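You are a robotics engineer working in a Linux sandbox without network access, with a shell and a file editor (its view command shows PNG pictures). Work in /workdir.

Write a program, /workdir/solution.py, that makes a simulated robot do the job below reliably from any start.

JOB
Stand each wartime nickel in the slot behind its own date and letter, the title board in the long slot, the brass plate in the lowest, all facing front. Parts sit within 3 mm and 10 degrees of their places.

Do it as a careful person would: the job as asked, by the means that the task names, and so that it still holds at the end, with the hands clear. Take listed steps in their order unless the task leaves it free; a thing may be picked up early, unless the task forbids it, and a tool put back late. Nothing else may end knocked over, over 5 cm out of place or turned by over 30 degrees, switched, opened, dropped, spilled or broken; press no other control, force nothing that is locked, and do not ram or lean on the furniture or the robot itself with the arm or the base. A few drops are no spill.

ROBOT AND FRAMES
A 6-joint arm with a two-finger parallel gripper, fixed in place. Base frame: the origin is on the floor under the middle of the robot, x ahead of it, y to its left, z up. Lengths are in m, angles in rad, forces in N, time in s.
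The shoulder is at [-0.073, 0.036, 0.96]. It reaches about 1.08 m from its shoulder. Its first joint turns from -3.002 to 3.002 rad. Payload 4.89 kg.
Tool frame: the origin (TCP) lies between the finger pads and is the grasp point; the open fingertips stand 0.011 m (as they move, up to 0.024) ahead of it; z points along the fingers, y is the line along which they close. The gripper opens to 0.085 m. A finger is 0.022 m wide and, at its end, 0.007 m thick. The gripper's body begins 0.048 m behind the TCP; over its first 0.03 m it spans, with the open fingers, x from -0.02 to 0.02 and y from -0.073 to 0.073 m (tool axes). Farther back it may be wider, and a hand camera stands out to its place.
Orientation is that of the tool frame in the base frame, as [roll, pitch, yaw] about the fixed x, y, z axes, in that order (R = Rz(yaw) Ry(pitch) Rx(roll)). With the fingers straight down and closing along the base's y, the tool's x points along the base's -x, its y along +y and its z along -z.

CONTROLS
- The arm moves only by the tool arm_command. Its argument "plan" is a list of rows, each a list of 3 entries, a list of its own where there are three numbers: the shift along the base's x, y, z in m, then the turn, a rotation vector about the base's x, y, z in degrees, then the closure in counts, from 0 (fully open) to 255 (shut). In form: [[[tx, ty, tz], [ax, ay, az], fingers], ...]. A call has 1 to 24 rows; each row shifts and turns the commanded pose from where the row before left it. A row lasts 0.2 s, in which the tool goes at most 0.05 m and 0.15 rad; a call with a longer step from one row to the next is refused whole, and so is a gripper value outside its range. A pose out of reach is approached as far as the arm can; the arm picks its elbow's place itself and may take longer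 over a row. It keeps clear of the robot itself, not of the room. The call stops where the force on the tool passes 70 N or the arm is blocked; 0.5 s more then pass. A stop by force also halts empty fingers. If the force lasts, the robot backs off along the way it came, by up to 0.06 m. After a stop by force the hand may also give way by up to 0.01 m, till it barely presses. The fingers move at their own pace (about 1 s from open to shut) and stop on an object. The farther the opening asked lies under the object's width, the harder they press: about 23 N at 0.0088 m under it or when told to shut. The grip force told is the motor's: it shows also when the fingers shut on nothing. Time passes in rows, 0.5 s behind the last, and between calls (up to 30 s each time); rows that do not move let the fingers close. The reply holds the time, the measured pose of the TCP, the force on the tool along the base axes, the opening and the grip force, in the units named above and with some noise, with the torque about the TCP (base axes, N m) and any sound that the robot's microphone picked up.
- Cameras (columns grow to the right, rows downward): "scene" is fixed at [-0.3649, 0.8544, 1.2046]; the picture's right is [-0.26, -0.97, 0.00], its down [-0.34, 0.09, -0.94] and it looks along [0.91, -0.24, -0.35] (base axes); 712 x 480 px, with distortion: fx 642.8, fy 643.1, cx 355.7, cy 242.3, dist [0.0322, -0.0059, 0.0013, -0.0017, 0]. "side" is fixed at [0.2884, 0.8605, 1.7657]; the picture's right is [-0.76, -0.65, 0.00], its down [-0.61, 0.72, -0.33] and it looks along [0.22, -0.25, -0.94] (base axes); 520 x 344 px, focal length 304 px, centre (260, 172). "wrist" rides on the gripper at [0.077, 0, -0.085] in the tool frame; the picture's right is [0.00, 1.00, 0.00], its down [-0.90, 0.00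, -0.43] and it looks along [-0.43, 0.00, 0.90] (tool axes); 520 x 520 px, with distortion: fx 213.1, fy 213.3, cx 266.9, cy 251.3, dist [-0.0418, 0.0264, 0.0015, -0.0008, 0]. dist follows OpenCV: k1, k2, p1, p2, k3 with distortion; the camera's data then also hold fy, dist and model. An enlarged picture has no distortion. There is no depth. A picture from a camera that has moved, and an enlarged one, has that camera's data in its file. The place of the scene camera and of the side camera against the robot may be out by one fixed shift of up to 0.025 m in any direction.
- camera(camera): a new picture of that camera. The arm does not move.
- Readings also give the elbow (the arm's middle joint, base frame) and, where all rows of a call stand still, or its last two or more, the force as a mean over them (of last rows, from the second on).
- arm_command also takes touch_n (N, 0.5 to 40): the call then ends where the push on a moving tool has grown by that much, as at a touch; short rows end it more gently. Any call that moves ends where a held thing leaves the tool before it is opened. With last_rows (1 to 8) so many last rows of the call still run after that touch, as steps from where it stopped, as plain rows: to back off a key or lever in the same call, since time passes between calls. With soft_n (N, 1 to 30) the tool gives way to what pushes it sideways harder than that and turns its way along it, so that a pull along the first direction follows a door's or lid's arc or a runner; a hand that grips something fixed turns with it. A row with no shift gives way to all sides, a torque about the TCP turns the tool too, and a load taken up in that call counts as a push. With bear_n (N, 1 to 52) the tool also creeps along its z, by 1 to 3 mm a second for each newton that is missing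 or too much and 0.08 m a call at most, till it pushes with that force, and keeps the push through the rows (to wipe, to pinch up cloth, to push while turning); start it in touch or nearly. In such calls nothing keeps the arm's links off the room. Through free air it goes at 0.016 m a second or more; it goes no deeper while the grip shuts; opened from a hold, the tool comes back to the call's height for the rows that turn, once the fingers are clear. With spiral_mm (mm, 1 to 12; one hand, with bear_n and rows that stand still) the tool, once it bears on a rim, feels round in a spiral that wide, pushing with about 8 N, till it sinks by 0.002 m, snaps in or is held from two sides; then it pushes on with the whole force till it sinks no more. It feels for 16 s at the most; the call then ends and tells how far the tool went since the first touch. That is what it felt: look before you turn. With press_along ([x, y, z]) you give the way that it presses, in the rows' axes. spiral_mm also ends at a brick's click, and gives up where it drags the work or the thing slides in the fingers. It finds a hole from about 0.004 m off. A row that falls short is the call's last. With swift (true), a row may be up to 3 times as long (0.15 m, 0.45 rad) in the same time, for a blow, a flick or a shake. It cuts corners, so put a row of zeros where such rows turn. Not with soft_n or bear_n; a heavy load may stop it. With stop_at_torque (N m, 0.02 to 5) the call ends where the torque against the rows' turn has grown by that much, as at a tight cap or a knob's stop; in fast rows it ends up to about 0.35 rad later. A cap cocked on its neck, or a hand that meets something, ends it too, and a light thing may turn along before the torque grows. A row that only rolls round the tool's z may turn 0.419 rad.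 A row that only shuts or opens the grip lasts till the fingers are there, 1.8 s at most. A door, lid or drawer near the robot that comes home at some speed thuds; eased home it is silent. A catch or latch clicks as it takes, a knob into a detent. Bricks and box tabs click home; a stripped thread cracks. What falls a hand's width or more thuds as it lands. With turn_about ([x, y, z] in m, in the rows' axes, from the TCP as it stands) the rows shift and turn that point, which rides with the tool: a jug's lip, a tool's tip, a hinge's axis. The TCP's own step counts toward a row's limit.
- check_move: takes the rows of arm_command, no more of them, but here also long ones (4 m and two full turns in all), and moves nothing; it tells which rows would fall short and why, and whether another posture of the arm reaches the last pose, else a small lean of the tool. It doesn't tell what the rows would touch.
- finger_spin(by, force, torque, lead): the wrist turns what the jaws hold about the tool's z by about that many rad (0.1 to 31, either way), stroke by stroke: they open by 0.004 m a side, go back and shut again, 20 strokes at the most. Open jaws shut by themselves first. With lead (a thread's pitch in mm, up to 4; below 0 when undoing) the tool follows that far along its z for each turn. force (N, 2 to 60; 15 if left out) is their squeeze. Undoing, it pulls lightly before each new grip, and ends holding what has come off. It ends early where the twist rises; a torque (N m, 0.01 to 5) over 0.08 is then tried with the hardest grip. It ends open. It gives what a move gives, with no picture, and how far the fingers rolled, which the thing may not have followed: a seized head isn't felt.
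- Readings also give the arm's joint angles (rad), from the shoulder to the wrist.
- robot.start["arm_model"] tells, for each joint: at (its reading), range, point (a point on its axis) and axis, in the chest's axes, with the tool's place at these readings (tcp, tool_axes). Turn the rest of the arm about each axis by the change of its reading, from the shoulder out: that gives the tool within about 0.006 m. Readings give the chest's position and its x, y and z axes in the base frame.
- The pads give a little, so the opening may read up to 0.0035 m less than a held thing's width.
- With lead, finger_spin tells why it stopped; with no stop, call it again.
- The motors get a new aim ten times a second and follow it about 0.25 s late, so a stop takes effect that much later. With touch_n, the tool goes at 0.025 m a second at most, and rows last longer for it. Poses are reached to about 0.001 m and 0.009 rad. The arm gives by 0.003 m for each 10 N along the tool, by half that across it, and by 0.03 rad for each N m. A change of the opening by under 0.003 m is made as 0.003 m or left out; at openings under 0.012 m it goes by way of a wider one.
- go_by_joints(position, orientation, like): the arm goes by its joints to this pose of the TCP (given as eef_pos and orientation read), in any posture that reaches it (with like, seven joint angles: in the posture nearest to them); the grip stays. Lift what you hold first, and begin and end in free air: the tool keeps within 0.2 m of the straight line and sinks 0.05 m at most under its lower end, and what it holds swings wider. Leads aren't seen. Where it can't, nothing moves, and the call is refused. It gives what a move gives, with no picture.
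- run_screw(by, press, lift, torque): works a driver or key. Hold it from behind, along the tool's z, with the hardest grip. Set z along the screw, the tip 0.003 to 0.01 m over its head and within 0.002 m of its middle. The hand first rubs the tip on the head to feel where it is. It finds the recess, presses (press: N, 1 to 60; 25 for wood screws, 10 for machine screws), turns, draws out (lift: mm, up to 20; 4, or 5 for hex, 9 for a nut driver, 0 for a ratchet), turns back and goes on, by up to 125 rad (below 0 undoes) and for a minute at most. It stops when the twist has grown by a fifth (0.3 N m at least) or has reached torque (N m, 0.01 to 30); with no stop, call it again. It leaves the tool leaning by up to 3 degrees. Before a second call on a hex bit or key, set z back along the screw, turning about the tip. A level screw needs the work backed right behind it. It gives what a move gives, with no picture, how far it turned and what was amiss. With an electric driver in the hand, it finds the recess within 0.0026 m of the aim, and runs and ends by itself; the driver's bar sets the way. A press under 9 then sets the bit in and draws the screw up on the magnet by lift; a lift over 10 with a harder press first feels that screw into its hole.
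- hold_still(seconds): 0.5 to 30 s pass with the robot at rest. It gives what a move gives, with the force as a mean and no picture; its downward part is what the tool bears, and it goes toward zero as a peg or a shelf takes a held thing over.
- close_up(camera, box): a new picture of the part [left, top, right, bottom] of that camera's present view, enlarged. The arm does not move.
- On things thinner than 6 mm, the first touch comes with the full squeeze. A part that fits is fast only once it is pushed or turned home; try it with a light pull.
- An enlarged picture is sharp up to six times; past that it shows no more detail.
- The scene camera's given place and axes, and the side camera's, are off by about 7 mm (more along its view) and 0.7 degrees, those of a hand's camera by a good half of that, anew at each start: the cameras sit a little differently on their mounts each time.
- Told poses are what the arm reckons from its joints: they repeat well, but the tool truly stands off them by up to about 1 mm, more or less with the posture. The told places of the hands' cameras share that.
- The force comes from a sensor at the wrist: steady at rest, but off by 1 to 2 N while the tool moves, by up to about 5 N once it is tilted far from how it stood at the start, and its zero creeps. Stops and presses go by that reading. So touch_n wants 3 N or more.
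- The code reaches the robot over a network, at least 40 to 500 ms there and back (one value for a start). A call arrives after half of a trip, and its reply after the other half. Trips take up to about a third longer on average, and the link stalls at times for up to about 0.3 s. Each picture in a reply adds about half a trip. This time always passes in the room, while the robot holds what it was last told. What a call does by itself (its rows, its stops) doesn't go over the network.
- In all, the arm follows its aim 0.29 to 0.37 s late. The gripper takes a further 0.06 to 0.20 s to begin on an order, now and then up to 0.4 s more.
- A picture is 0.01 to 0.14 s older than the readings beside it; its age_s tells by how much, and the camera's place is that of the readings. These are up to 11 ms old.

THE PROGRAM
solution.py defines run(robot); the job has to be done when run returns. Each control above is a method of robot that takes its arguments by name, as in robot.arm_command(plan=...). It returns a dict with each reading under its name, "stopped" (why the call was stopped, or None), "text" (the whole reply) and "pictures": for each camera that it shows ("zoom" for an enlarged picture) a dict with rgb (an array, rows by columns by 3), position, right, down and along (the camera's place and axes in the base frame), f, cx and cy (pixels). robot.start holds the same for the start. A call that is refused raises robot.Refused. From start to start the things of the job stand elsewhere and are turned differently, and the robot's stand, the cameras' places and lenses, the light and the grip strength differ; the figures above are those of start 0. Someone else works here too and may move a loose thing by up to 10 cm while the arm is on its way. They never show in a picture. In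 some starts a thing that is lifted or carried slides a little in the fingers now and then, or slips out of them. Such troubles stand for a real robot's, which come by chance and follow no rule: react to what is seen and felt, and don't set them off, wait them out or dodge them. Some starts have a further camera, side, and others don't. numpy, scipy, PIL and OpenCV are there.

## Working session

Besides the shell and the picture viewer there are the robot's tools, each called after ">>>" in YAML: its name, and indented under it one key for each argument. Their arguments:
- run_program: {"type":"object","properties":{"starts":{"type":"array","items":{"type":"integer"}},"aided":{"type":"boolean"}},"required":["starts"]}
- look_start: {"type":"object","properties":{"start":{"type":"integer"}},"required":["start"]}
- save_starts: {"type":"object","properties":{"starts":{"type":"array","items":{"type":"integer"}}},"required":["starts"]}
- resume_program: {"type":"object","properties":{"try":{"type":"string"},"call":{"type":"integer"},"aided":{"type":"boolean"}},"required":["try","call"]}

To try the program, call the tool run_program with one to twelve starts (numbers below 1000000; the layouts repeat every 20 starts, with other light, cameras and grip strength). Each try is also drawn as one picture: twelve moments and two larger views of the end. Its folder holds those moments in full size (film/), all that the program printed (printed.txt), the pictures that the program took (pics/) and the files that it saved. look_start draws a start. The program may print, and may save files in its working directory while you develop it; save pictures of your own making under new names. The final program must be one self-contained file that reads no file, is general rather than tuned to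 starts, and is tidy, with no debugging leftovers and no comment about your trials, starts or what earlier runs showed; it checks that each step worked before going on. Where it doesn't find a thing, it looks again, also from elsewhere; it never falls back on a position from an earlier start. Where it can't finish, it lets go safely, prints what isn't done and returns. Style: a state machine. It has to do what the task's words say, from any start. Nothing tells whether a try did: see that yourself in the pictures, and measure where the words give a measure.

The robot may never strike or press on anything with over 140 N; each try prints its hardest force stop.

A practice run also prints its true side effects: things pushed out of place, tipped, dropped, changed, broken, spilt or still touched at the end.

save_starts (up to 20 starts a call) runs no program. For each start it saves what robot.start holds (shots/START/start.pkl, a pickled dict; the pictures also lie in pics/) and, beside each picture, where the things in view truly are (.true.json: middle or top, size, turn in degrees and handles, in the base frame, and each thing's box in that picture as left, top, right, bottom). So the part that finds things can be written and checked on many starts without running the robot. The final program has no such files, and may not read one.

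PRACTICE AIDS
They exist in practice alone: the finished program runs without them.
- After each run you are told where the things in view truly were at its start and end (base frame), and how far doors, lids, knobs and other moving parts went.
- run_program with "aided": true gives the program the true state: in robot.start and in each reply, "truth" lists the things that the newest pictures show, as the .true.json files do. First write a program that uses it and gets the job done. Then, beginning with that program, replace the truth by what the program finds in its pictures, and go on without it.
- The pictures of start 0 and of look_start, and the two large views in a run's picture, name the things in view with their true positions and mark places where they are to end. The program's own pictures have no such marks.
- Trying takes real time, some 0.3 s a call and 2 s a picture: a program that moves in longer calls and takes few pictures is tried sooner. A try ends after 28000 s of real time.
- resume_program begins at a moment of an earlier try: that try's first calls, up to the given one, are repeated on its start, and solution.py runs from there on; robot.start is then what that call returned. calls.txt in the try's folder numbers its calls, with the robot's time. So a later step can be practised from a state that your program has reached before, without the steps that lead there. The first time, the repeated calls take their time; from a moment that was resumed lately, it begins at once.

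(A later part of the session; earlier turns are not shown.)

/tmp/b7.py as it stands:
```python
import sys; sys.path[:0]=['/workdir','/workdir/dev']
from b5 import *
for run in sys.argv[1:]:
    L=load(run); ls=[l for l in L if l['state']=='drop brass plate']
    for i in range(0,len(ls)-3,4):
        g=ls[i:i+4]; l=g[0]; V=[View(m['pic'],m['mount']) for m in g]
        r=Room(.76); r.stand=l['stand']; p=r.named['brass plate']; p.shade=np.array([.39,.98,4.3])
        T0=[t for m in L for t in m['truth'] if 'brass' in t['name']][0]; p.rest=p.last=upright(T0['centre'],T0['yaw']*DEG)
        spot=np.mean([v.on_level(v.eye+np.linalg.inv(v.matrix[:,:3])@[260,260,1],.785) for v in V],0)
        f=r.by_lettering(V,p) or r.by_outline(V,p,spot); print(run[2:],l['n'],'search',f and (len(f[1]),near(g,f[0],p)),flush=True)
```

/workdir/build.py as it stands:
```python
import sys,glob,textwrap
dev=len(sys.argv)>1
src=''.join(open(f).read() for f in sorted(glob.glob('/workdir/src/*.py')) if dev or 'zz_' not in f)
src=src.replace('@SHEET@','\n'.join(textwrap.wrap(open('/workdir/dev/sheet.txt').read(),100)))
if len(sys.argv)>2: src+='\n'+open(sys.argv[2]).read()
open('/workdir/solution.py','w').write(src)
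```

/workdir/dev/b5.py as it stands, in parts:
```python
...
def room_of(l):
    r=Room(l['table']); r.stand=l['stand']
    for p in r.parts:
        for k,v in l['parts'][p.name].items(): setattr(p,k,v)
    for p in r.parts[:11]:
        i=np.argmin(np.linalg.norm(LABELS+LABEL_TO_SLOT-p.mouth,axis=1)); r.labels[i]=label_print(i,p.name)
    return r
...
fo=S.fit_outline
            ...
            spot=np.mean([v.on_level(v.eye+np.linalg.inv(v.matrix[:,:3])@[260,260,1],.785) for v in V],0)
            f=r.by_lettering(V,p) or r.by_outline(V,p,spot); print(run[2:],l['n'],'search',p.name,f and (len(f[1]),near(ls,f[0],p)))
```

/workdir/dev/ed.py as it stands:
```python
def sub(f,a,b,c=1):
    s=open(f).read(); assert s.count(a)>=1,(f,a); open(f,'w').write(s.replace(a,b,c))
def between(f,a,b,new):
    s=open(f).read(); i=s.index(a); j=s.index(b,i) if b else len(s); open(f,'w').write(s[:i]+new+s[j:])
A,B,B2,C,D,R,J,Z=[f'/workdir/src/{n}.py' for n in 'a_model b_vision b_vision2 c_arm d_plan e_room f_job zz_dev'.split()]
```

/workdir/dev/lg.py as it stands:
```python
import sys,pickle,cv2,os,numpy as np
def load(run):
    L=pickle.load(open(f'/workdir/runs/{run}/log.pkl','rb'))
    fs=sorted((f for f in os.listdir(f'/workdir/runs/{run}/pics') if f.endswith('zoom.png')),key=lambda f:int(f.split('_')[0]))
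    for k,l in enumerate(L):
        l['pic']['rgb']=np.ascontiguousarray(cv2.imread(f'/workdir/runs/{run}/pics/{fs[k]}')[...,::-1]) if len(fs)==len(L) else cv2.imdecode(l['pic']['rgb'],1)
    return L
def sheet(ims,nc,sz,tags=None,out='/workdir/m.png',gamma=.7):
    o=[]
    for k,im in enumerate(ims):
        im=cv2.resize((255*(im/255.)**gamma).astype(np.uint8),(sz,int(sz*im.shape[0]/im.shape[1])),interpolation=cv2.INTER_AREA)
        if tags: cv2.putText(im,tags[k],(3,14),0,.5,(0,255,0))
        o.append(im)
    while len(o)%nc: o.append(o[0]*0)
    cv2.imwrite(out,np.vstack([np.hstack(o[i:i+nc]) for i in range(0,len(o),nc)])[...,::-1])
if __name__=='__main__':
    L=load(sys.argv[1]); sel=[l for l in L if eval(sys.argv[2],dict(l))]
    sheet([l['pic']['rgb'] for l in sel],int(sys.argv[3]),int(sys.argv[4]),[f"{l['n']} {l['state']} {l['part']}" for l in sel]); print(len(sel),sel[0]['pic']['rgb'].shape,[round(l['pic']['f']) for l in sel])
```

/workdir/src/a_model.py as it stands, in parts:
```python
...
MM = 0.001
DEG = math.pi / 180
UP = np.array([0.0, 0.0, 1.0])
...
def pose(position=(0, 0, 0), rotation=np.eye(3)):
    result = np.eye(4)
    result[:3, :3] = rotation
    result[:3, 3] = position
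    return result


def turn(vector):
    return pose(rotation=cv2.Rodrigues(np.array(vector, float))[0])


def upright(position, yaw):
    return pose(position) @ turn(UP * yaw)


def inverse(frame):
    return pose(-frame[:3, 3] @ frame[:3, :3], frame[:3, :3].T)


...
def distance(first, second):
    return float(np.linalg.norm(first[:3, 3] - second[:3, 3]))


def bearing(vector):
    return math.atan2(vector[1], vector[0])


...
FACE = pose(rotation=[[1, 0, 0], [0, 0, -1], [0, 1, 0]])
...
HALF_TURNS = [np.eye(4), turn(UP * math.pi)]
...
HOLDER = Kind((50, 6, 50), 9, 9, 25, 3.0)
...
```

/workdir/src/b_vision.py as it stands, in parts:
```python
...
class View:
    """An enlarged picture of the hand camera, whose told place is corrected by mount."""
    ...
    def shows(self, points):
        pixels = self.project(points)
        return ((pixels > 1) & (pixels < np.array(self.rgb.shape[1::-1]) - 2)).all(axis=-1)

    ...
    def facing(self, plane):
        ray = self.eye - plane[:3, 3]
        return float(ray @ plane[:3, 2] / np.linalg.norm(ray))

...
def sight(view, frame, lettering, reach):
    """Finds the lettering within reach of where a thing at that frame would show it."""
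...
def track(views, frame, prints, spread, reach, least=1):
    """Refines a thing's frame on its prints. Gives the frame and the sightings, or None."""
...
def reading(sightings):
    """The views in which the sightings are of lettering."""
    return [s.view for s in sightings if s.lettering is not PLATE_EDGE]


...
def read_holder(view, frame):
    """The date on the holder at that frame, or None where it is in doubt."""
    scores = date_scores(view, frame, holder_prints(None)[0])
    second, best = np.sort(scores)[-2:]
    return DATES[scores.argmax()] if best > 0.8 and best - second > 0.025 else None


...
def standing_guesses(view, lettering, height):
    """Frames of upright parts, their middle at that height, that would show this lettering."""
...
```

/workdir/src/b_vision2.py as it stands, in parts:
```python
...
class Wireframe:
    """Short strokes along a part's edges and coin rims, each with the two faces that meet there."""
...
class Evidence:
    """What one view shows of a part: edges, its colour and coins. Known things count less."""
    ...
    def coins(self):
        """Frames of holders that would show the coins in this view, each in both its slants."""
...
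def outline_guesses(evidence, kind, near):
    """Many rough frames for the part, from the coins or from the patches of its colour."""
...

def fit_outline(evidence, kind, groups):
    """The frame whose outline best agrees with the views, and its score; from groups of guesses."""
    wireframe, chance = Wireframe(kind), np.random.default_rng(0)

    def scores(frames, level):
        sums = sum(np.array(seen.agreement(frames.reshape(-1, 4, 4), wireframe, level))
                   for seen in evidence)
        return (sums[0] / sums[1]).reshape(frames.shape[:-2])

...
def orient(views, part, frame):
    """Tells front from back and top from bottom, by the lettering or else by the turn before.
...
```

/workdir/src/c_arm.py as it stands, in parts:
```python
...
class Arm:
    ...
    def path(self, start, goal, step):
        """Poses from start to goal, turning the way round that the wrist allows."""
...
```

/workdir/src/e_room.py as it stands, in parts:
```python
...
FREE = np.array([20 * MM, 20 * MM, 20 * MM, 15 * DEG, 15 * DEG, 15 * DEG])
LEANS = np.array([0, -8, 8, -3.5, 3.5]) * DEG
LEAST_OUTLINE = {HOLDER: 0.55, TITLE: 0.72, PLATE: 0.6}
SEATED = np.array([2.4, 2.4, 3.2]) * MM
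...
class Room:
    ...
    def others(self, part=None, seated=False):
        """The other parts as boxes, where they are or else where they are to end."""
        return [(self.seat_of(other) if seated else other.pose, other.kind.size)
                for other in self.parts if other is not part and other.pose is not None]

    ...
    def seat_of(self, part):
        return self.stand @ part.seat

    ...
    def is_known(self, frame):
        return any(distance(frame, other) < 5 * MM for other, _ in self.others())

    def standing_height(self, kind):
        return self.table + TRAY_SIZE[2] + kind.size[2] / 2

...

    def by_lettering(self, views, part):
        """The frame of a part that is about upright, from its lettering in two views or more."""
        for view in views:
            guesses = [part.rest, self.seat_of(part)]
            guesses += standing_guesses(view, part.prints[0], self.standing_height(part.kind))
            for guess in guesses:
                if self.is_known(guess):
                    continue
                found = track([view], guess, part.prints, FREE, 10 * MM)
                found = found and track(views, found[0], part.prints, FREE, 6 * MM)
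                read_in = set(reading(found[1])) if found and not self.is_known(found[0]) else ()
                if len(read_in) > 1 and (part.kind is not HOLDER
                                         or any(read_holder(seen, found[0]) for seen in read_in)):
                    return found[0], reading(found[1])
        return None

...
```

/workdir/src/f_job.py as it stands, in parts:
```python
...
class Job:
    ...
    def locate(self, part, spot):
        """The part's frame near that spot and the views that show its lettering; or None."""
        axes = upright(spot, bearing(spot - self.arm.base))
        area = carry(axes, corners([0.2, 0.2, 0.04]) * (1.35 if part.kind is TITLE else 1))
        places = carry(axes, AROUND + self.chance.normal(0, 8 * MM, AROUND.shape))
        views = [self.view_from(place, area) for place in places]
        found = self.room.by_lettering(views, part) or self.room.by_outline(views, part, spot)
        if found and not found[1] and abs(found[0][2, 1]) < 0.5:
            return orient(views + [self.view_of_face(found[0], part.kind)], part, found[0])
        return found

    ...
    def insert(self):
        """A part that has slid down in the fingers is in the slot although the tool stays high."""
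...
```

```bash
cd /workdir; sed -n 1,60p runs/027_start318/dev.txt | cut -c1-220
```

```text
[0-2 t4 c0.7] find_stand   err[-4.3  2.8 -4.5] yaw0.0 tilt0/0 [576.8 555.2 755.6] -43.98
[2-14 t33 c5.8] calibrate  mount[-1.9 -0.4 -4.3  4.6 -5.1 -0.9] table 0.7600 err[ 0.9 -1.3  0. ] yaw-0.0 tilt0/0 [577.8 548.4 760. ] -44.03
[14-18 t48 c5.4] survey  missing []
[18-20 t56 c0.1] sight_part 1945 D err[ 1.6 -0.9 -0.2] yaw0.7 tilt0/0
[20-29 t75 c0.1] take 1945 D F cost=0.0 z=[ 0.  0. -1.] tilt=0 spare=190 w=0.0064
[30-32 t81 c0.2] sight_slot 1945 D  err[ 1.3 -1.2 -0.1] yaw-0.0 tilt0/0 [578.1 548.2 759.9] -44.02
    push 12N gap -0.2 at[-0.1  0.  -0.2] rot[ 0.4  0.1 -0.1] [0.3, 0.8, 10.0] [0.08, 0.02, -0.01]
[32-40 t98 c0.1] insert 1945 D 
    noted 1945 D placed=True seen1 [-0.4 -0.1 -1. ] [-0.2 -0.   0.1] err[ 0.7  0.5 -1.2] yaw0.1 tilt0/0
[43-45 t105 c0.3] verify 1945 D 
[45-47 t110 c0.1] sight_part 1945 P err[ 0.1 -0.7 -0.2] yaw0.6 tilt1/0
[47-52 t123 c0.1] take 1945 P F cost=0.0 z=[ 0.  0. -1.] tilt=1 spare=139 w=0.0064
[53-55 t128 c0.3] sight_slot 1945 P  err[ 1.3 -1.3  0.1] yaw-0.0 tilt0/0 [578.1 548.1 760.2] -44.03
    push 12N gap -0.2 at[-0.2  0.3 -0.2] rot[0.4 0.  0.1] [0.5, -0.8, 13.0] [-0.06, 0.0, 0.01]
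[55-63 t146 c0.1] insert 1945 P 
    noted 1945 P placed=True seen1 [ 0.3 -0.2 -1.3] [-0.5 -0.2  0.2] err[ 0.2 -0.  -1.2] yaw0.1 tilt1/0
[66-68 t154 c0.3] verify 1945 P 
[68-70 t157 c0.1] sight_part 1945 S err[ 0.1 -0.7 -0.3] yaw0.5 tilt1/0
[70-76 t171 c0.1] take 1945 S F cost=0.0 z=[ 0.  0. -1.] tilt=1 spare=90 w=0.0064
[77-79 t176 c0.3] sight_slot 1945 S  err[ 1.3 -1.2 -0. ] yaw-0.0 tilt0/0 [578.1 548.1 760. ] -44.04
    push 12N gap -0.4 at[-0.3  0.4 -0.4] rot[-0.5 -0.  -0.2] [-0.5, -0.7, 13.2] [0.02, -0.01, -0.01]
[79-87 t193 c0.1] insert 1945 S 
    noted 1945 S placed=True seen1 [ 0.3 -0.2 -1.2] [-0.5 -0.1  0.2] err[ 0.  -0.4 -1.2] yaw0.2 tilt1/0
[90-92 t201 c0.3] verify 1945 S 
[92-94 t204 c0.1] sight_part 1942 P err[ 0.1 -0.5 -0.2] yaw0.5 tilt1/0
[94-103 t221 c0.1] take 1942 P F cost=0.0 z=[ 0.  0. -1.] tilt=1 spare=120 w=0.0064
   STOP 105 sight_slot stopped in row 9: the held thing left the tool; the commanded pose is now the measured one [667.  489.2 960. ] [-0.1, -0.7, -0.3]
   TEXT 105 heard: thud
[104-105 t225 c0.0] sight_slot 1942 P  err[ 0.5 -1.5  0. ] yaw-0.0 tilt0/0 [577.3 548.5 760. ] -44.01
[105-105 t225 c0.0] lose 1942 P 
[105-105 t225 c0.0] choose 1942 P 1942 P
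    outline 0.36 [741.1 415.9 780.5]
    outline 0.45 [737.3 413.1 774.5]
    outline 0.41 [748.6 416.7 779.7]
    outline 0.38 [486.1 592.3 805.5]
    outline 0.33 [738.3 407.6 776.6]
    outline 0.18 [488.9 593.8 798.2]
    outline 0.55 [704.2 445.2 792.9]
    outline 0.41 [736.4 405.2 785.4]
    outline 0.36 [705.3 443.8 793.5]
    outline 0.16 [704.4 446.2 790.9]
    outline 0.40 [940.3 620.4 760.8]
    outline 0.37 [490.9 576.3 796.4]
    outline 0.50 [1037.6  344.9  762.5]
    outline 0.44 [482.5 589.2 811.1]
    outline 0.00 [663.1 491.7 935.4]
    outline 0.39 [849.9 706.1 761.4]
    outline 0.15 [726.7 459.6 778.8]
[105-252 t537 c31.6] search 1942 P 
[252-252 t537 c0.0] choose 1942 P 1942 P
    outline 0.38 [745.3 395.9 782.5]
    outline 0.44 [737.4 413.3 773.6]
    outline 0.39 [740.9 401.  779.5]
    outline 0.27 [752.1 416.5 784.4]
    outline 0.41 [705.7 446.5 793.1]
    outline 0.43 [738.  412.7 771. ]
    outline 0.46 [1038.3  345.7  763.2]
    outline 0.36 [476.8 587.7 808.5]
    outline 0.51 [703.6 444.9 793.1]
    outline 0.43 [740.7 405.9 778.4]
```

```bash
cd /workdir; python3 build.py >/dev/null; python3 dev/lg.py 027_start318 "state=='search' and n<125" 4 400
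```

```text
7 (520, 520, 3) [365, 378, 393, 428, 508, 378, 383]
```

View /workdir/m.png

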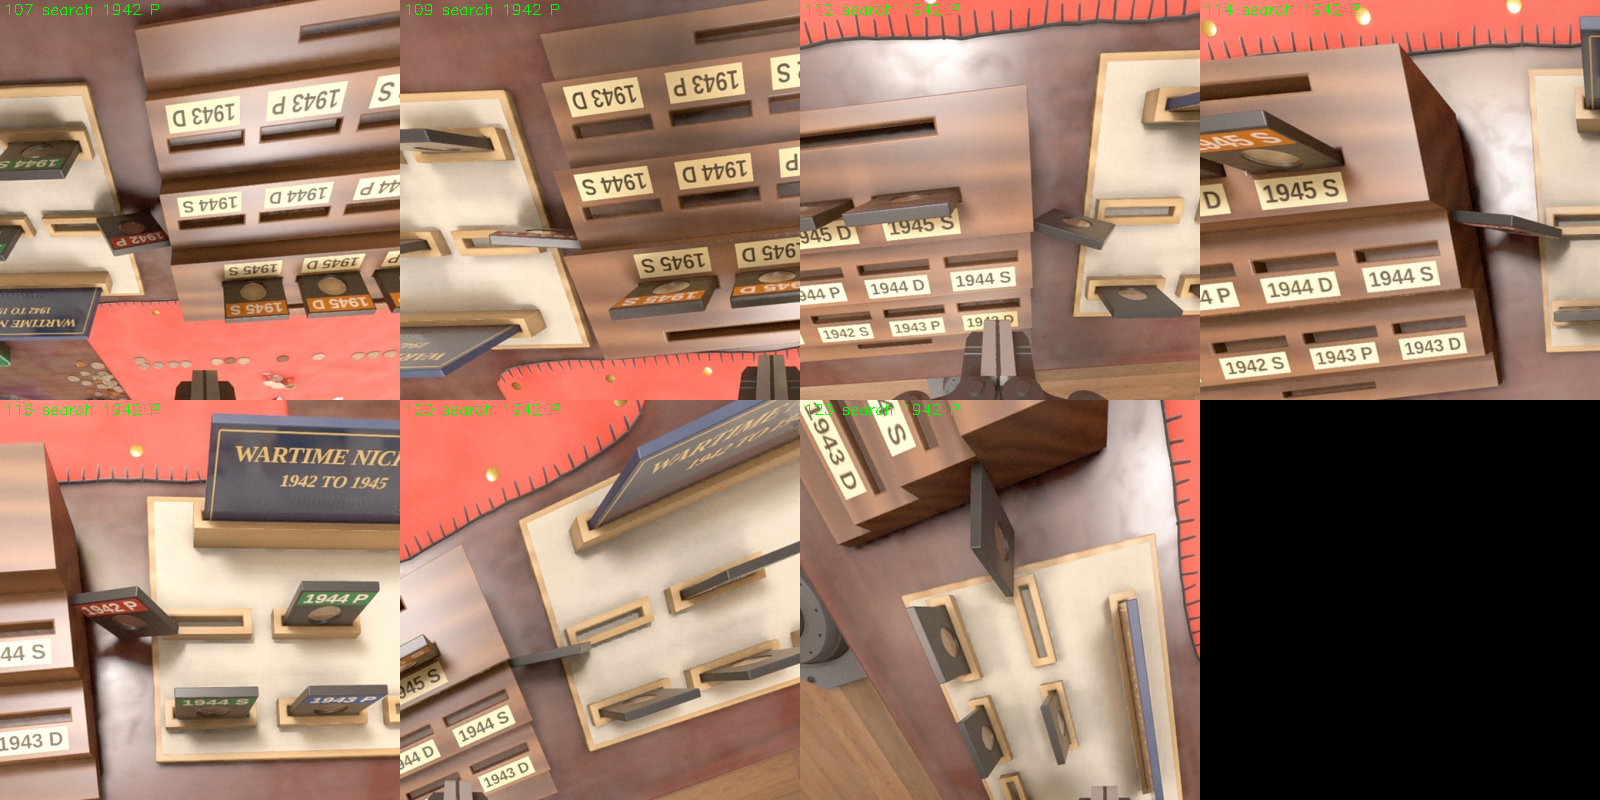

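```bash
cd /workdir; for d in runs/0{10,12,13,14,16,20,22,27}_start*; do [ -f $d/dev.txt ] || continue; grep -H "left the tool" $d/dev.txt | sed 's/runs\///; s/\/dev.txt//; s/stopped in //; s/the held thing left the tool; the commanded pose is now the measured one//' | cut -c1-100; done; ls runs | cut -c1-3 | uniq -c | tr '\n' ' '; grep -l "left the tool" runs/019*/calls.txt; head -5 runs/019_start103/calls.txt | cut -c1-300
```

```text
010_start4:   STOP 40 row 6: 
010_start4:   STOP 144 row 9: 
010_start4:   STOP 211 row 6: 
010_start5:   STOP 248 row 6: 
012_start0:   STOP 121 insert row 4:  [459.  662.7 915.8] [0.6, 0.5, -0.2]
012_start0:   STOP 344 lift row 3:  [361.9 919.8 816.4] [-1.1, -0.8, 0.3]
012_start4:   STOP 555 sight_slot row 7:  [459.3 605.6 959. ] [-0.7, 0.2, -1.2]
012_start5:   STOP 183 sight_slot row 7:  [306.1 769.8 946.9] [0.4, 1.4, 0.2]
012_start5:   STOP 769 insert row 9:  [370.9 540.7 881.6] [0.9, 0.3, 0.6]
012_start5:   STOP 793 insert row 6:  [363.9 548.6 911.2] [1.4, 0.7, 0.2]
012_start5:   STOP 1035 sight_slot row 6:  [373.1 541.7 954.5] [0.9, 0.4, 1.3]
014_start10:   STOP 34 insert row 11:  [500.7 592.7 929.4] [0.3, -0.2, -0.3]
014_start14:   STOP 289 sight_slot row 12:  [361.  663.4 953.1] [0.1, 0.4, 0.4]
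016_start38:   STOP 309 sight_slot row 5:  [795.3 349.8 940.6] [-0.5, -0.3, -0.4]
016_start39:   STOP 139 insert row 3:  [488.8 573.5 918.9] [-0.5, 0.0, -0.3]
016_start39:   STOP 233 insert row 5:  [521.  607.9 905.5] [-0.8, -0.5, -0.1]
016_start47:   STOP 225 sight_slot row 6:  [330.8 744.6 942.4] [1.0, 1.2, 0.6]
020_start120:   STOP 361 take row 3:  [686.6 503.4 795.2] [3.1, 4.0, 9.6]
020_start121:   STOP 196 insert row 14:  [539.9 684.3 947.6] [-0.2, 0.0, -0.1]
020_start121:   STOP 538 search row 3:  [243.9 850.2 906.9] [0.2, -0.2, -0.9]
020_start124:   STOP 505 insert row 13:  [417.7 562.5 821. ] [-0.6, -0.4, -0.3]
020_start125:   STOP 301 sight_slot row 11:  [327.  714.  962.3] [-0.1, 0.0, 0.3]
020_start125:   STOP 400 lay_down row 24:  [639.3 346.  949.6] [-2.0, 1.6, 2.0]
020_start127:   STOP 365 take row 3:  [706.7 470.7 800.4] [-0.9, -1.4, 1.0]
020_start135:   STOP 217 sight_slot row 9:  [336.1 721.7 949.5] [-0.9, 0.1, -0.4]
020_start135:   STOP 316 insert row 11:  [528.4 506.8 948.4] [-0.1, 0.7, 0.8]
022_start126:   STOP 206 sight_slot row 23:  [510.1 711.1 969.7] [0.5, -0.6, 0.1]
027_start318:   STOP 105 sight_slot row 9:  [667.  489.2 960. ] [-0.1, -0.7, -0.3]
027_start334:   STOP 114 sight_slot row 5:  [696.2 354.7 949.9] [-0.2, -0.2, -0.5]
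027_start334:   STOP 325 sight_slot row 23:  [540.8 539.5 974.4] [-0.6, -0.2, -0.4]
027_start334:   STOP 1109 lift row 3:  [390.5 797.  815.2] [0.3, -0.6, 1.1]
027_start354:   STOP 301 sight_slot row 19:  [467.3 591.8 966.4] [0.0, 0.3, -0.4]
027_start354:   STOP 466 insert row 9:  [482.  575.5 860.3] [0.4, -0.2, -0.3]
027_start363:   STOP 226 sight_slot row 18:  [735.1 505.5 965.8] [-1.0, -0.5, 0.8]
      1 002       1 003       1 004       1 005       1 006       1 007       1 008       1 009       6 010       6 011       4 012       1 013       6 014       6 015      12 016      12 017      12 018      12 019      12 020       2 022      12 027 1 3.8 s arm_command
2 3.9 s close_up
3 7.7 s arm_command
4 7.8 s close_up
5 12.1 s arm_command
```

```bash
cd /workdir; cat dev/fallen.py; cat dev/cover.py; cat dev/inject3.py; cat dev/ed.py
```

```text
# collect real fallen poses (confirmed by truth) from logs -> dev/fallen.pkl
import sys,glob,pickle,numpy as np
out=[]
for d in sorted(glob.glob('/workdir/runs/01[2-9]_start*')+glob.glob('/workdir/runs/02*_start*')):
    try: L=pickle.load(open(d+'/log.pkl','rb'))
    except Exception: continue
    seen=[]
    for i,l in enumerate(L):
        for name,p in l['parts'].items():
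            if not p.get('moved') or p['berth'] is not None or l['in_hand'] is not None and l['part']==name: continue
            F=p['pose'] if p['pose'] is not None else p['last']
            if F is None or any(n==name and np.linalg.norm(F[:3,3]-G[:3,3])<.012 for n,G in seen): continue
            key=name if name[0] in 'tb' else 'holder'
            T=[t for m in L[max(i-3,0):i+2] for t in m['truth'] or [] if key in t['name'] and np.linalg.norm(F[:3,3]-t['centre'])<.006]
            if not T or abs(F[2,1])<.12: continue
            seen.append((name,F)); m={k:v for k,v in l.items() if k not in('pic','truth')}
            out.append((d.split('/')[-1],l['n'],name,F,m))
pickle.dump(out,open('/workdir/dev/fallen.pkl','wb')); print(len(out),sum(o[2][0]=='t' for o in out),sum(o[2][0]=='b' for o in out))
import sys,pickle,time; sys.path[:0]=['/workdir','/workdir/dev']
from lay import *
from b5 import room_of
sel=sys.argv[1]; ok=tot=0
for run,n,name,F,l in pickle.load(open('/workdir/dev/fallen.pkl','rb')):
    if not eval(sel): continue
    j=job_of(int(run.split('start')[1])%20); j.room=r=room_of(l); p=r.named[name]; p.pose=F; t=time.time()
    pl=j.planners[p.kind]; obs=r.fixtures()+r.others(p); take=pl.stance(F,obs,True); free=pl.stance(F,obs[:1],True)
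    cost,g,b=j.plan(p); tot+=1; ok+=cost<np.inf; d=F[:3,3]-j.arm.base
    if len(sys.argv)>2 or cost==np.inf: print(run,n,name[:6],f"r{math.hypot(*d[:2]):.2f} z{F[2,3]:.3f} slope{math.degrees(math.acos(abs(F[2,1]))):.0f} x{math.degrees(math.asin(abs(F[2,0]))):.0f} inS{(inverse(r.stand)@F)[:2,3].round(2)} free{np.isfinite(free).sum()} take{np.isfinite(take).sum()} cost{cost:.0f}",gdesc(g,F) if cost<np.inf else '',f"{time.time()-t:.1f}s",flush=True)
print(ok,'of',tot)
def _first(job):
    room, arm, spy = job.room, job.arm, job.robot; real = spy.r.arm_command; st = dict(left=None, done=[])
    rng = np.random.default_rng(int(spy.start["pictures"]["scene"]["rgb"].astype(float).mean() * 1000)); victim = DATES[rng.integers(11)]
    lift0 = job.lift
    def lift():
        p = job.part; st["left"] = None
        again = p.kind is TITLE and st["done"].count(p.name) < 3 and job.source[2, 2] < -.5 and is_upright(p.last)and p.berth is None and distance(p.last, p.rest) < .01
        if again or p.name in ("brass plate", victim) and p.name not in st["done"]:
            st["done"].append(p.name); st["left"] = int(rng.integers(7, 40))
        return lift0()
    job.lift = lift
    def arm_command(**kw):
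        if st["left"] is None or job.in_hand is None or spy.state not in ("lift", "sight_slot", "insert") or "bear_n" in kw: return spy.__getattr__("arm_command")(**kw)
        rows = kw["plan"]; moving = [i for i, r in enumerate(rows) if np.abs(r[0]).sum() + np.abs(r[1]).sum() / 100 > .003]
        if st["left"] >= len(moving): st["left"] -= len(moving); return spy.__getattr__("arm_command")(**kw)
        k = moving[st["left"]]; st["left"] = None; c = max(arm.closure - 60, 0); k0 = max(k - 2, 0)
        rep = spy.__getattr__("arm_command")(plan=rows[:k0] + [[r[0], r[1], c] for r in rows[k0:k + 2]])
        arm.held_width = None; arm.closure = c; arm.read(rep); arm.aim = arm.tool
        dbg("    INJECT drop", job.part.name, spy.state, (inverse(room.stand) @ arm.tool)[:3, 3] * 1000); raise Slipped
    spy.arm_command = arm_command
    return job.find_stand
def sub(f,a,b,c=1):
    s=open(f).read(); assert s.count(a)>=1,(f,a); open(f,'w').write(s.replace(a,b,c))
def between(f,a,b,new):
    s=open(f).read(); i=s.index(a); j=s.index(b,i) if b else len(s); open(f,'w').write(s[:i]+new+s[j:])
A,B,B2,C,D,R,J,Z=[f'/workdir/src/{n}.py' for n in 'a_model b_vision b_vision2 c_arm d_plan e_room f_job zz_dev'.split()]
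```

```bash
cd /workdir; cat > dev/t318.py <<'E'
import sys; sys.path[:0]=['/workdir','/workdir/dev']
from b5 import *
L=load('027_start318')
for l in L:
    if l['state']!='search' or l['n']>260: continue
    r=room_of(l); p=r.named[l['part']]; v=View(l['pic'],l['mount'])
    gs=[p.rest,r.seat_of(p)]+standing_guesses(v,p.prints[0],r.standing_height(p.kind))
    out=[]
    for k,g in enumerate(gs):
        if r.is_known(g): continue
        f=track([v],g,p.prints,FREE,10*MM)
        if f: out.append((k,(f[0][:3,3]*1000).round(),r.is_known(f[0]),read_holder(v,f[0]),round(f[1][0].score,2)))
    if out: print(l['n'],out)
E
OMP_NUM_THREADS=1 python3 dev/t318.py
```

```text
(no output)
```

```bash
cd /workdir; cat > dev/t318.py <<'E'
import sys; sys.path[:0]=['/workdir','/workdir/dev']
from b5 import *
L=load('027_start318')
for l in L:
    if l['n'] not in (107,116): continue
    r=room_of(l); p=r.named[l['part']]; v=View(l['pic'],l['mount'])
    T=min((t for t in l['truth'] if 'holder' in t['name']),key=lambda t:np.linalg.norm(np.array(t['centre'])-[.703,.444,.794])); print(T)
    gs=standing_guesses(v,p.prints[0],r.standing_height(p.kind))
    for g in gs: print((g[:3,3]*1000).round(),round(bearing(g[:,0])/DEG),r.is_known(g))
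    F=upright(T['centre'],T['yaw']*DEG)
    for roll in (-30,-20,-10,0,10,20,30):
        G=F@turn([0,roll*DEG,0]); s=sight(v,G,p.prints[0],10*MM); print(roll,round(v.facing(G@FACE),2),s and s.score)
E
OMP_NUM_THREADS=1 python3 dev/t318.py
```

```text
{'name': 'wartime nickel holder', 'centre': [0.704, 0.446, 0.794], 'size': [0.05, 0.006, 0.05], 'yaw': -60.0, 'tilt': 28, 'foot_top_z': [0.76, 0.828]}
[698. 451. 793.] -40 False
-30 0.59 0.9265830377994305
-20 0.59 0.925554342117066
-10 0.59 None
0 0.59 None
10 0.59 None
20 0.59 None
30 0.59 None
{'name': 'wartime nickel holder', 'centre': [0.704, 0.446, 0.794], 'size': [0.05, 0.006, 0.05], 'yaw': -60.0, 'tilt': 28, 'foot_top_z': [0.76, 0.828]}
[797. 348. 793.] -50 True
[748. 304. 793.] -50 True
[694. 364. 793.] -50 True
-30 0.46 0.958339174617251
-20 0.46 0.957878899077921
-10 0.46 None
0 0.46 None
10 0.46 None
20 0.46 None
30 0.46 None
```

```bash
cd /workdir; cat > dev/t318.py <<'E'
import sys; sys.path[:0]=['/workdir','/workdir/dev']
from b5 import *
L=[l for l in load('027_start318') if l['state']=='search' and l['n']<260]
F=upright([.704,.446,.794],-60*DEG)@turn([0,-28*DEG,0])
for i in range(0,len(L)-3,4):
    ls=L[i:i+4]; r=room_of(ls[0]); p=r.named['1942 P']; V=[View(m['pic'],m['mount']) for m in ls]
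    sh=[bool(v.shows(F[:3,3])) for v in V]
    if sum(sh)<2: continue
    ev=[Evidence(v,p,r.others(p)) for v in V]
    G,sc=fo(ev,HOLDER,[[F]]); G2,rd=orient(V,p,G)
    co=[[round(distance(c,F)*1000) for c in e.coins() if distance(c,F)<.03] for e in ev]
    print(ls[0]['n'],sh,round(sc,2),(inverse(F)@G)[:3,3]*1000,len(rd),[round(v.facing(F@FACE),2) for v in V],co)
E
OMP_NUM_THREADS=1 python3 dev/t318.py
```

```text
107 [True, True, True, True] 0.53 [ 1.1  0.2 -1.1] 1 [0.59, 0.23, -0.19, 0.14] [[], [], [], []]
116 [True, True, True, True] 0.56 [ 1.3 -0.5 -1.6] 1 [0.46, 0.07, -0.28, 0.08] [[], [], [], []]
127 [False, True, True, True] 0.39 [ 1.3 -1.4 -2.2] 0 [0.08, -0.36, -0.6, -0.27] [[], [], [7, 6, 10, 10], []]
152 [True, True, True, False] 0.23 [-13.3   0.6   9.6] 0 [0.31, 0.05, -0.27, -0.1] [[], [], [], []]
160 [True, True, True, True] 0.55 [ 0.3 -0.4 -0.9] 1 [0.75, 0.49, 0.24, 0.47] [[14, 15, 3, 7, 7, 9], [], [], []]
168 [True, True, True, True] 0.56 [ 1.1 -0.4 -1.3] 1 [0.52, 0.15, -0.25, 0.13] [[], [], [], []]
177 [False, True, True, False] 0.36 [ 1.8 -0.2 -1.9] 0 [0.09, -0.17, -0.59, -0.37] [[], [], [25, 26, 15, 16, 4, 7, 10, 12], []]
```

```bash
cd /workdir; python3 - <<'E'
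import sys; sys.path.insert(0,'dev')
from ed import *
between(R,"    def by_lettering(",None,'''    def glimpses(self, views, part):
        """Frames of an unknown part that is about upright, each from its lettering in one view."""
        lettering = part.prints[0]
        rolls = [lettering.place @ turn(UP * roll) @ inverse(lettering.place) for roll in ROLLS]
        for view in views:
            guesses = [part.rest, self.seat_of(part)]
            guesses += standing_guesses(view, lettering, self.standing_height(part.kind))
            for guess in itertools.filterfalse(self.is_known, guesses):
                fits = (track([view], guess @ roll, part.prints, FREE, 10 * MM) for roll in rolls)
                found = next(filter(None, fits), None)
                if found and not self.is_known(found[0]):
                    yield found[0]

    def by_lettering(self, views, part, glimpses):
        """The frame of a part whose lettering shows in two views or more, and those views."""
        for glimpse in glimpses:
            found = track(views, glimpse, part.prints, FREE, 6 * MM)
            read_in = set(reading(found[1])) if found and not self.is_known(found[0]) else ()
            if len(read_in) > 1 and (part.kind is not HOLDER
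                                     or any(read_holder(seen, found[0]) for seen in read_in)):
                return found[0], reading(found[1])
        return None

    def by_outline(self, views, part, near, glimpses):
        """The frame of a part that lies or leans anyhow, and the views that show its lettering."""
        evidence = [Evidence(view, part, self.others(part)) for view in views]
        guesses = outline_guesses(evidence, part.kind, near)
        guesses += [[frame] for frame in (*glimpses, part.last, part.rest,
                                          part.rest @ HALF_TURNS[1], self.seat_of(part))]
        frame, score = fit_outline(evidence, part.kind, guesses)
        tint = max(seen.tint(frame, Wireframe(part.kind)) for seen in evidence)
        frame, read_in = orient(views, part, frame)
        clear = score > LEAST_OUTLINE[part.kind] and tint > 0
        if (clear or read_in) and not self.is_known(frame):
            return frame, read_in
        return None

    def spot_part(self, views, part, near):
        """The part's frame near that point and the views that show its lettering; or None."""
        glimpses = list(self.glimpses(views, part))
        return (self.by_lettering(views, part, glimpses)
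                or self.by_outline(views, part, near, glimpses))
''')
sub(R,"LEAST_OUTLINE =","ROLLS = np.array([0, -25, 25]) * DEG\nLEAST_OUTLINE =")
sub(J,"found = self.room.by_lettering(views, part) or self.room.by_outline(views, part, spot)","found = self.room.spot_part(views, part, spot)")
sub('dev/b5.py',"f=r.by_lettering(V,p) or r.by_outline(V,p,spot)","f=r.spot_part(V,p,spot)")
E
python3 build.py; OMP_NUM_THREADS=1 python3 dev/b5.py "state=='search' and n<260" 027_start318; cat dev/r7.sh; cat dev/cmp7.py
```

```text
   [outline 0.36 tint [1 1 1 1]] 7_start318 107 search 1942 P None
   [outline 0.45 tint [1 1 1 1]] 7_start318 116 search 1942 P None
   [outline 0.41 tint [1 1 1 1]] 7_start318 127 search 1942 P None
   [outline 0.38 tint [1 1 1 1]] 7_start318 135 search 1942 P None
   [outline 0.33 tint [1 1 1 1]] 7_start318 143 search 1942 P None
   [outline 0.18 tint [1 1 1 1]] 7_start318 152 search 1942 P None
   [outline 0.55 tint [1 1 1 1]] 7_start318 160 search 1942 P (1, 'err[ 0.9 -0.7 -0.4] yaw-0 tilt29/28')
   [outline 0.41 tint [1 1 1 1]] 7_start318 168 search 1942 P None
   [outline 0.36 tint [1 1 1 1]] 7_start318 177 search 1942 P None
   [outline 0.16 tint [1 1 1 1]] 7_start318 186 search 1942 P None
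   [outline 0.40 tint [1 1 1 1]] 7_start318 195 search 1942 P None
   [outline 0.37 tint [1 1 1 1]] 7_start318 205 search 1942 P None
   [outline 0.50 tint [1 1 1 1]] 7_start318 213 search 1942 P None
   [outline 0.44 tint [1 1 1 1]] 7_start318 222 search 1942 P None
   [outline 0.00 tint [1 1 1 1]] 7_start318 230 search 1942 P None
   [outline 0.39 tint [1 1 1 1]] 7_start318 238 search 1942 P None
   [outline 0.15 tint [1 1 1 1]] 7_start318 246 search 1942 P None
   [outline 0.38 tint [1 1 1 1]] 7_start318 254 search 1942 P None
# usage: dev/r7.sh kind out [expr]
cd /workdir; export OMP_NUM_THREADS=1
timeout 560 python3 dev/b7.py $1 0 2 "${3:-True}" > /tmp/h0.txt 2>&1 &
timeout 560 python3 dev/b7.py $1 1 2 "${3:-True}" > /tmp/h1.txt 2>&1; wait
cat /tmp/h0.txt /tmp/h1.txt | sort > $2; cut -c1-2 $2 | uniq -c | xargs
import sys,re
def rd(f): return {tuple(l.split()[1:3]):l.strip() for l in open(f)}
a,b=rd(sys.argv[1]),rd(sys.argv[2])
for k in b:
    if k in a and (a[k][:2]!=b[k][:2] or b[k][:2]=='FN'): print(re.sub(r'\[.*','',a[k]),'->',re.sub(r'\[.*','',b[k]))
sc=lambda l:float(re.search(r'sc(-?[.0-9]+)',l)[1]) if 'sc' in l else None
print('TP unread',sorted(sc(l) for l in b.values() if l[:2]=='TP' and 'seen0' in l))
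print('wrong',sorted(sc(l) for l in b.values() if l[:2] in('FP','tn','FN') and sc(l))[-30:])
```

```bash
cd /workdir; python3 - <<'E'
import sys; sys.path.insert(0,'dev')
from ed import *
between(R,"    def glimpses(",None,'''    def by_lettering(self, views, part, glimpses):
        """The frame of a part that is about upright, from its lettering in two views or more."""
        for view, guesses in zip(views, glimpses):
            for guess in itertools.filterfalse(self.is_known, (part.rest, self.seat_of(part), *guesses)):
                found = track([view], guess, part.prints, FREE, 10 * MM)
                found = found and track(views, found[0], part.prints, FREE, 6 * MM)
                read_in = set(reading(found[1])) if found and not self.is_known(found[0]) else ()
                if len(read_in) > 1 and (part.kind is not HOLDER
                                         or any(read_holder(seen, found[0]) for seen in read_in)):
                    return found[0], reading(found[1])
        return None

    def by_outline(self, views, part, near, glimpses):
        """The frame of a part that lies or leans anyhow, and the views that show its lettering."""
        evidence = [Evidence(view, part, self.others(part)) for view in views]
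        guesses = outline_guesses(evidence, part.kind, near)
        guesses += [swayed(frame, part.prints[0]) for frame in glimpses if not self.is_known(frame)]
        guesses += [[frame] for frame in (part.last, part.rest, part.rest @ HALF_TURNS[1],
                                          self.seat_of(part))]
        frame, score = fit_outline(evidence, part.kind, guesses)
        tint = max(seen.tint(frame, Wireframe(part.kind)) for seen in evidence)
        frame, read_in = orient(views, part, frame)
        clear = score > LEAST_OUTLINE[part.kind] and tint > 0
        if (clear or read_in) and not self.is_known(frame):
            return frame, read_in
        return None

    def spot_part(self, views, part, near):
        """The part's frame near that point and the views that show its lettering; or None."""
        glimpses = [standing_guesses(view, part.prints[0], self.standing_height(part.kind))
                    for view in views]
        return (self.by_lettering(views, part, glimpses)
                or self.by_outline(views, part, near, sum(glimpses, [])))
''')
sub(R,"ROLLS = np.array([0, -25, 25]) * DEG\n","")
sub(B2,"def fit_outline(",'''def swayed(frame, lettering):
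    """The frame swung and rolled in many ways about the middle of its lettering."""
    pivot, angles = pose(lettering.place[:3, 3]), np.arange(-40, 41, 10) * DEG
    return [frame @ pivot @ turn(UP * yaw) @ turn([0, roll, 0]) @ inverse(pivot)
            for yaw, roll in itertools.product(angles, repeat=2)]


def fit_outline(''')
E
python3 build.py; OMP_NUM_THREADS=1 python3 dev/b5.py "state=='search' and n<180" 027_start318; cat dev/b7.py; ls o*.txt /tmp/*.txt
```

```text
   [outline 0.53 tint [1 1 1 1]] 7_start318 107 search 1942 P (1, 'err[ 1.1  0.  -1.3] yaw0 tilt28/28')
   [outline 0.45 tint [1 1 1 1]] 7_start318 116 search 1942 P None
   [outline 0.41 tint [1 1 1 1]] 7_start318 127 search 1942 P None
   [outline 0.38 tint [1 1 1 1]] 7_start318 135 search 1942 P None
   [outline 0.33 tint [1 1 1 1]] 7_start318 143 search 1942 P None
   [outline 0.18 tint [1 1 1 1]] 7_start318 152 search 1942 P None
   [outline 0.55 tint [1 1 1 1]] 7_start318 160 search 1942 P (1, 'err[ 0.9 -0.7 -0.4] yaw-0 tilt29/28')
   [outline 0.41 tint [1 1 1 1]] 7_start318 168 search 1942 P None
   [outline 0.36 tint [1 1 1 1]] 7_start318 177 search 1942 P None
# replay logged searches: python3 dev/b7.py h|t|b part nparts [expr]
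import sys,time,glob; sys.path[:0]=['/workdir','/workdir/dev']
from b5 import *
last={}
def fo3(ev,kind,g):
    F,sc=fo(ev,kind,g); last.update(F=F,sc=sc,ev=ev); return F,sc
S.fit_outline=fo3
def dark(ev,F):
    pts=np.array([[x,0,z] for x in(-18,18) for z in(-18,-8,2)]+[[0,0,-19]])*MM; out=[]
    for e in ev:
        eye=carry(inverse(F),e.view.eye); P=pts+[0,np.sign(eye[1])*3*MM,0]
        if abs(eye[1])/np.linalg.norm(eye)<.3: continue
        s=sample(e.shades,e.pixels(F[None],P.astype(np.float32)))[0]; out.append(np.r_[np.median(s,axis=0),np.median(e.shades[...,2])])
    return np.median(out,axis=0) if out else np.zeros(4)
D=pickle.load(open(f'/workdir/dev/search_{sys.argv[1]}.pkl','rb'))
for run,ls in D[int(sys.argv[2])::int(sys.argv[3])]:
    l=ls[0]; n=l['n']
    if len(sys.argv)>4 and not eval(sys.argv[4]): continue
    for m in ls: m['pic']['rgb']=cv2.imdecode(m['pic']['rgb'],1)
    r=room_of(l); p=r.named[l['part']]; V=[View(m['pic'],m['mount']) for m in ls]; p.pose=None
    spot=np.mean([v.on_level(v.eye+np.linalg.inv(v.matrix[:,:3])@[260,260,1],.785) for v in V],0)
    key='holder' if p.kind is HOLDER else p.name
    T=[np.array(t['centre']) for m in ls for t in m['truth'] or [] if key in t['name'] and all(np.linalg.norm(t['centre']-o[:3,3])>.007 for o,_ in r.others(p))]
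    off=min([np.linalg.norm((t-spot)[:2]) for t in T],default=9)
    last.clear(); f=r.by_lettering(V,p) or r.by_outline(V,p,spot)
    F=f[0] if f else last['F']; err=min([np.linalg.norm(t-F[:3,3]) for t in T],default=9)
    kind=('TP' if err<.005 else 'FP') if f else ('FN' if off<.09 else 'tn')
    np.set_printoptions(precision=2)
    print(kind,run[1:3]+'_'+run[9:],n,f"off{off*1000:.0f} err{err*1000:.0f} seen{len(f[1]) if f else 0}",f"sc{last['sc']:.2f} {dark(last['ev'],F) if p.kind is HOLDER else ''} {p.shade[2]:.1f}" if last else 'lettering',flush=True)
/tmp/a.txt
/tmp/b.txt
/tmp/b_0.txt
/tmp/h0.txt
/tmp/h1.txt
/tmp/h_1.txt
/tmp/h_2.txt
/tmp/h_base.txt
/tmp/o1.txt
/tmp/o2.txt
/tmp/q3.txt
/tmp/sm018.txt
/tmp/t_0.txt
o1.txt
o2.txt
```

```bash
cd /workdir; sed -i 's/f=r.by_lettering(V,p) or r.by_outline(V,p,spot)/f=r.spot_part(V,p,spot) if hasattr(r,"spot_part") else r.by_lettering(V,p) or r.by_outline(V,p,spot)/' dev/b7.py; ls -la dev/search_*.pkl; ls -lt /tmp/h_*.txt; cut -c1-2 /tmp/h_2.txt | uniq -c | xargs; time bash dev/r7.sh h /tmp/h_3.txt; python3 dev/cmp7.py /tmp/h_2.txt /tmp/h_3.txt
```

```text
-rw-r--r-- 1 agent agent 370658332 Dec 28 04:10 dev/search_b.pkl
-rw-r--r-- 1 agent agent 238844468 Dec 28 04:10 dev/search_h.pkl
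-rw-r--r-- 1 agent agent 275244665 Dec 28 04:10 dev/search_t.pkl
-rw-r--r-- 1 agent agent 9490 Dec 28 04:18 /tmp/h_2.txt
-rw-r--r-- 1 agent agent 9485 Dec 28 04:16 /tmp/h_1.txt
-rw-r--r-- 1 agent agent 9480 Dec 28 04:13 /tmp/h_base.txt
1 FN 71 TP 80 tn
1 FN 71 TP 80 tn
FN 18_66 338 off59 err11 seen0 sc0.40  -> FN 18_66 338 off59 err24 seen0 sc0.38 
TP unread [0.59, 0.59, 0.6, 0.63, 0.65, 0.66, 0.69, 0.7, 0.71, 0.72, 0.72, 0.72, 0.73, 0.73, 0.73, 0.74, 0.74, 0.76, 0.76]
wrong [0.46, 0.46, 0.47, 0.47, 0.47, 0.48, 0.48, 0.48, 0.48, 0.49, 0.5, 0.5, 0.5, 0.5, 0.51, 0.52, 0.52, 0.52, 0.52, 0.52, 0.52, 0.52, 0.53, 0.53, 0.53, 0.53, 0.53, 0.53, 0.54, 0.54]
real	3m34.229s
user	6m43.535s
sys	0m1.999s
```

```bash
cd /workdir; python3 dev/lg.py 027_start126 "n<45" 5 320; head -20 runs/027_start126/dev.txt
```

```text
22 (520, 520, 3) [308, 308, 309, 309, 308, 258, 259, 260, 258, 259, 307, 308, 308, 307, 308, 260, 260, 260, 260, 261, 309, 311]
[0-20 t53 c11.9] find_stand  
[20-40 t105 c13.5] find_stand  
[40-60 t158 c13.6] find_stand  
[60-61 t161 c0.0] finish  
```

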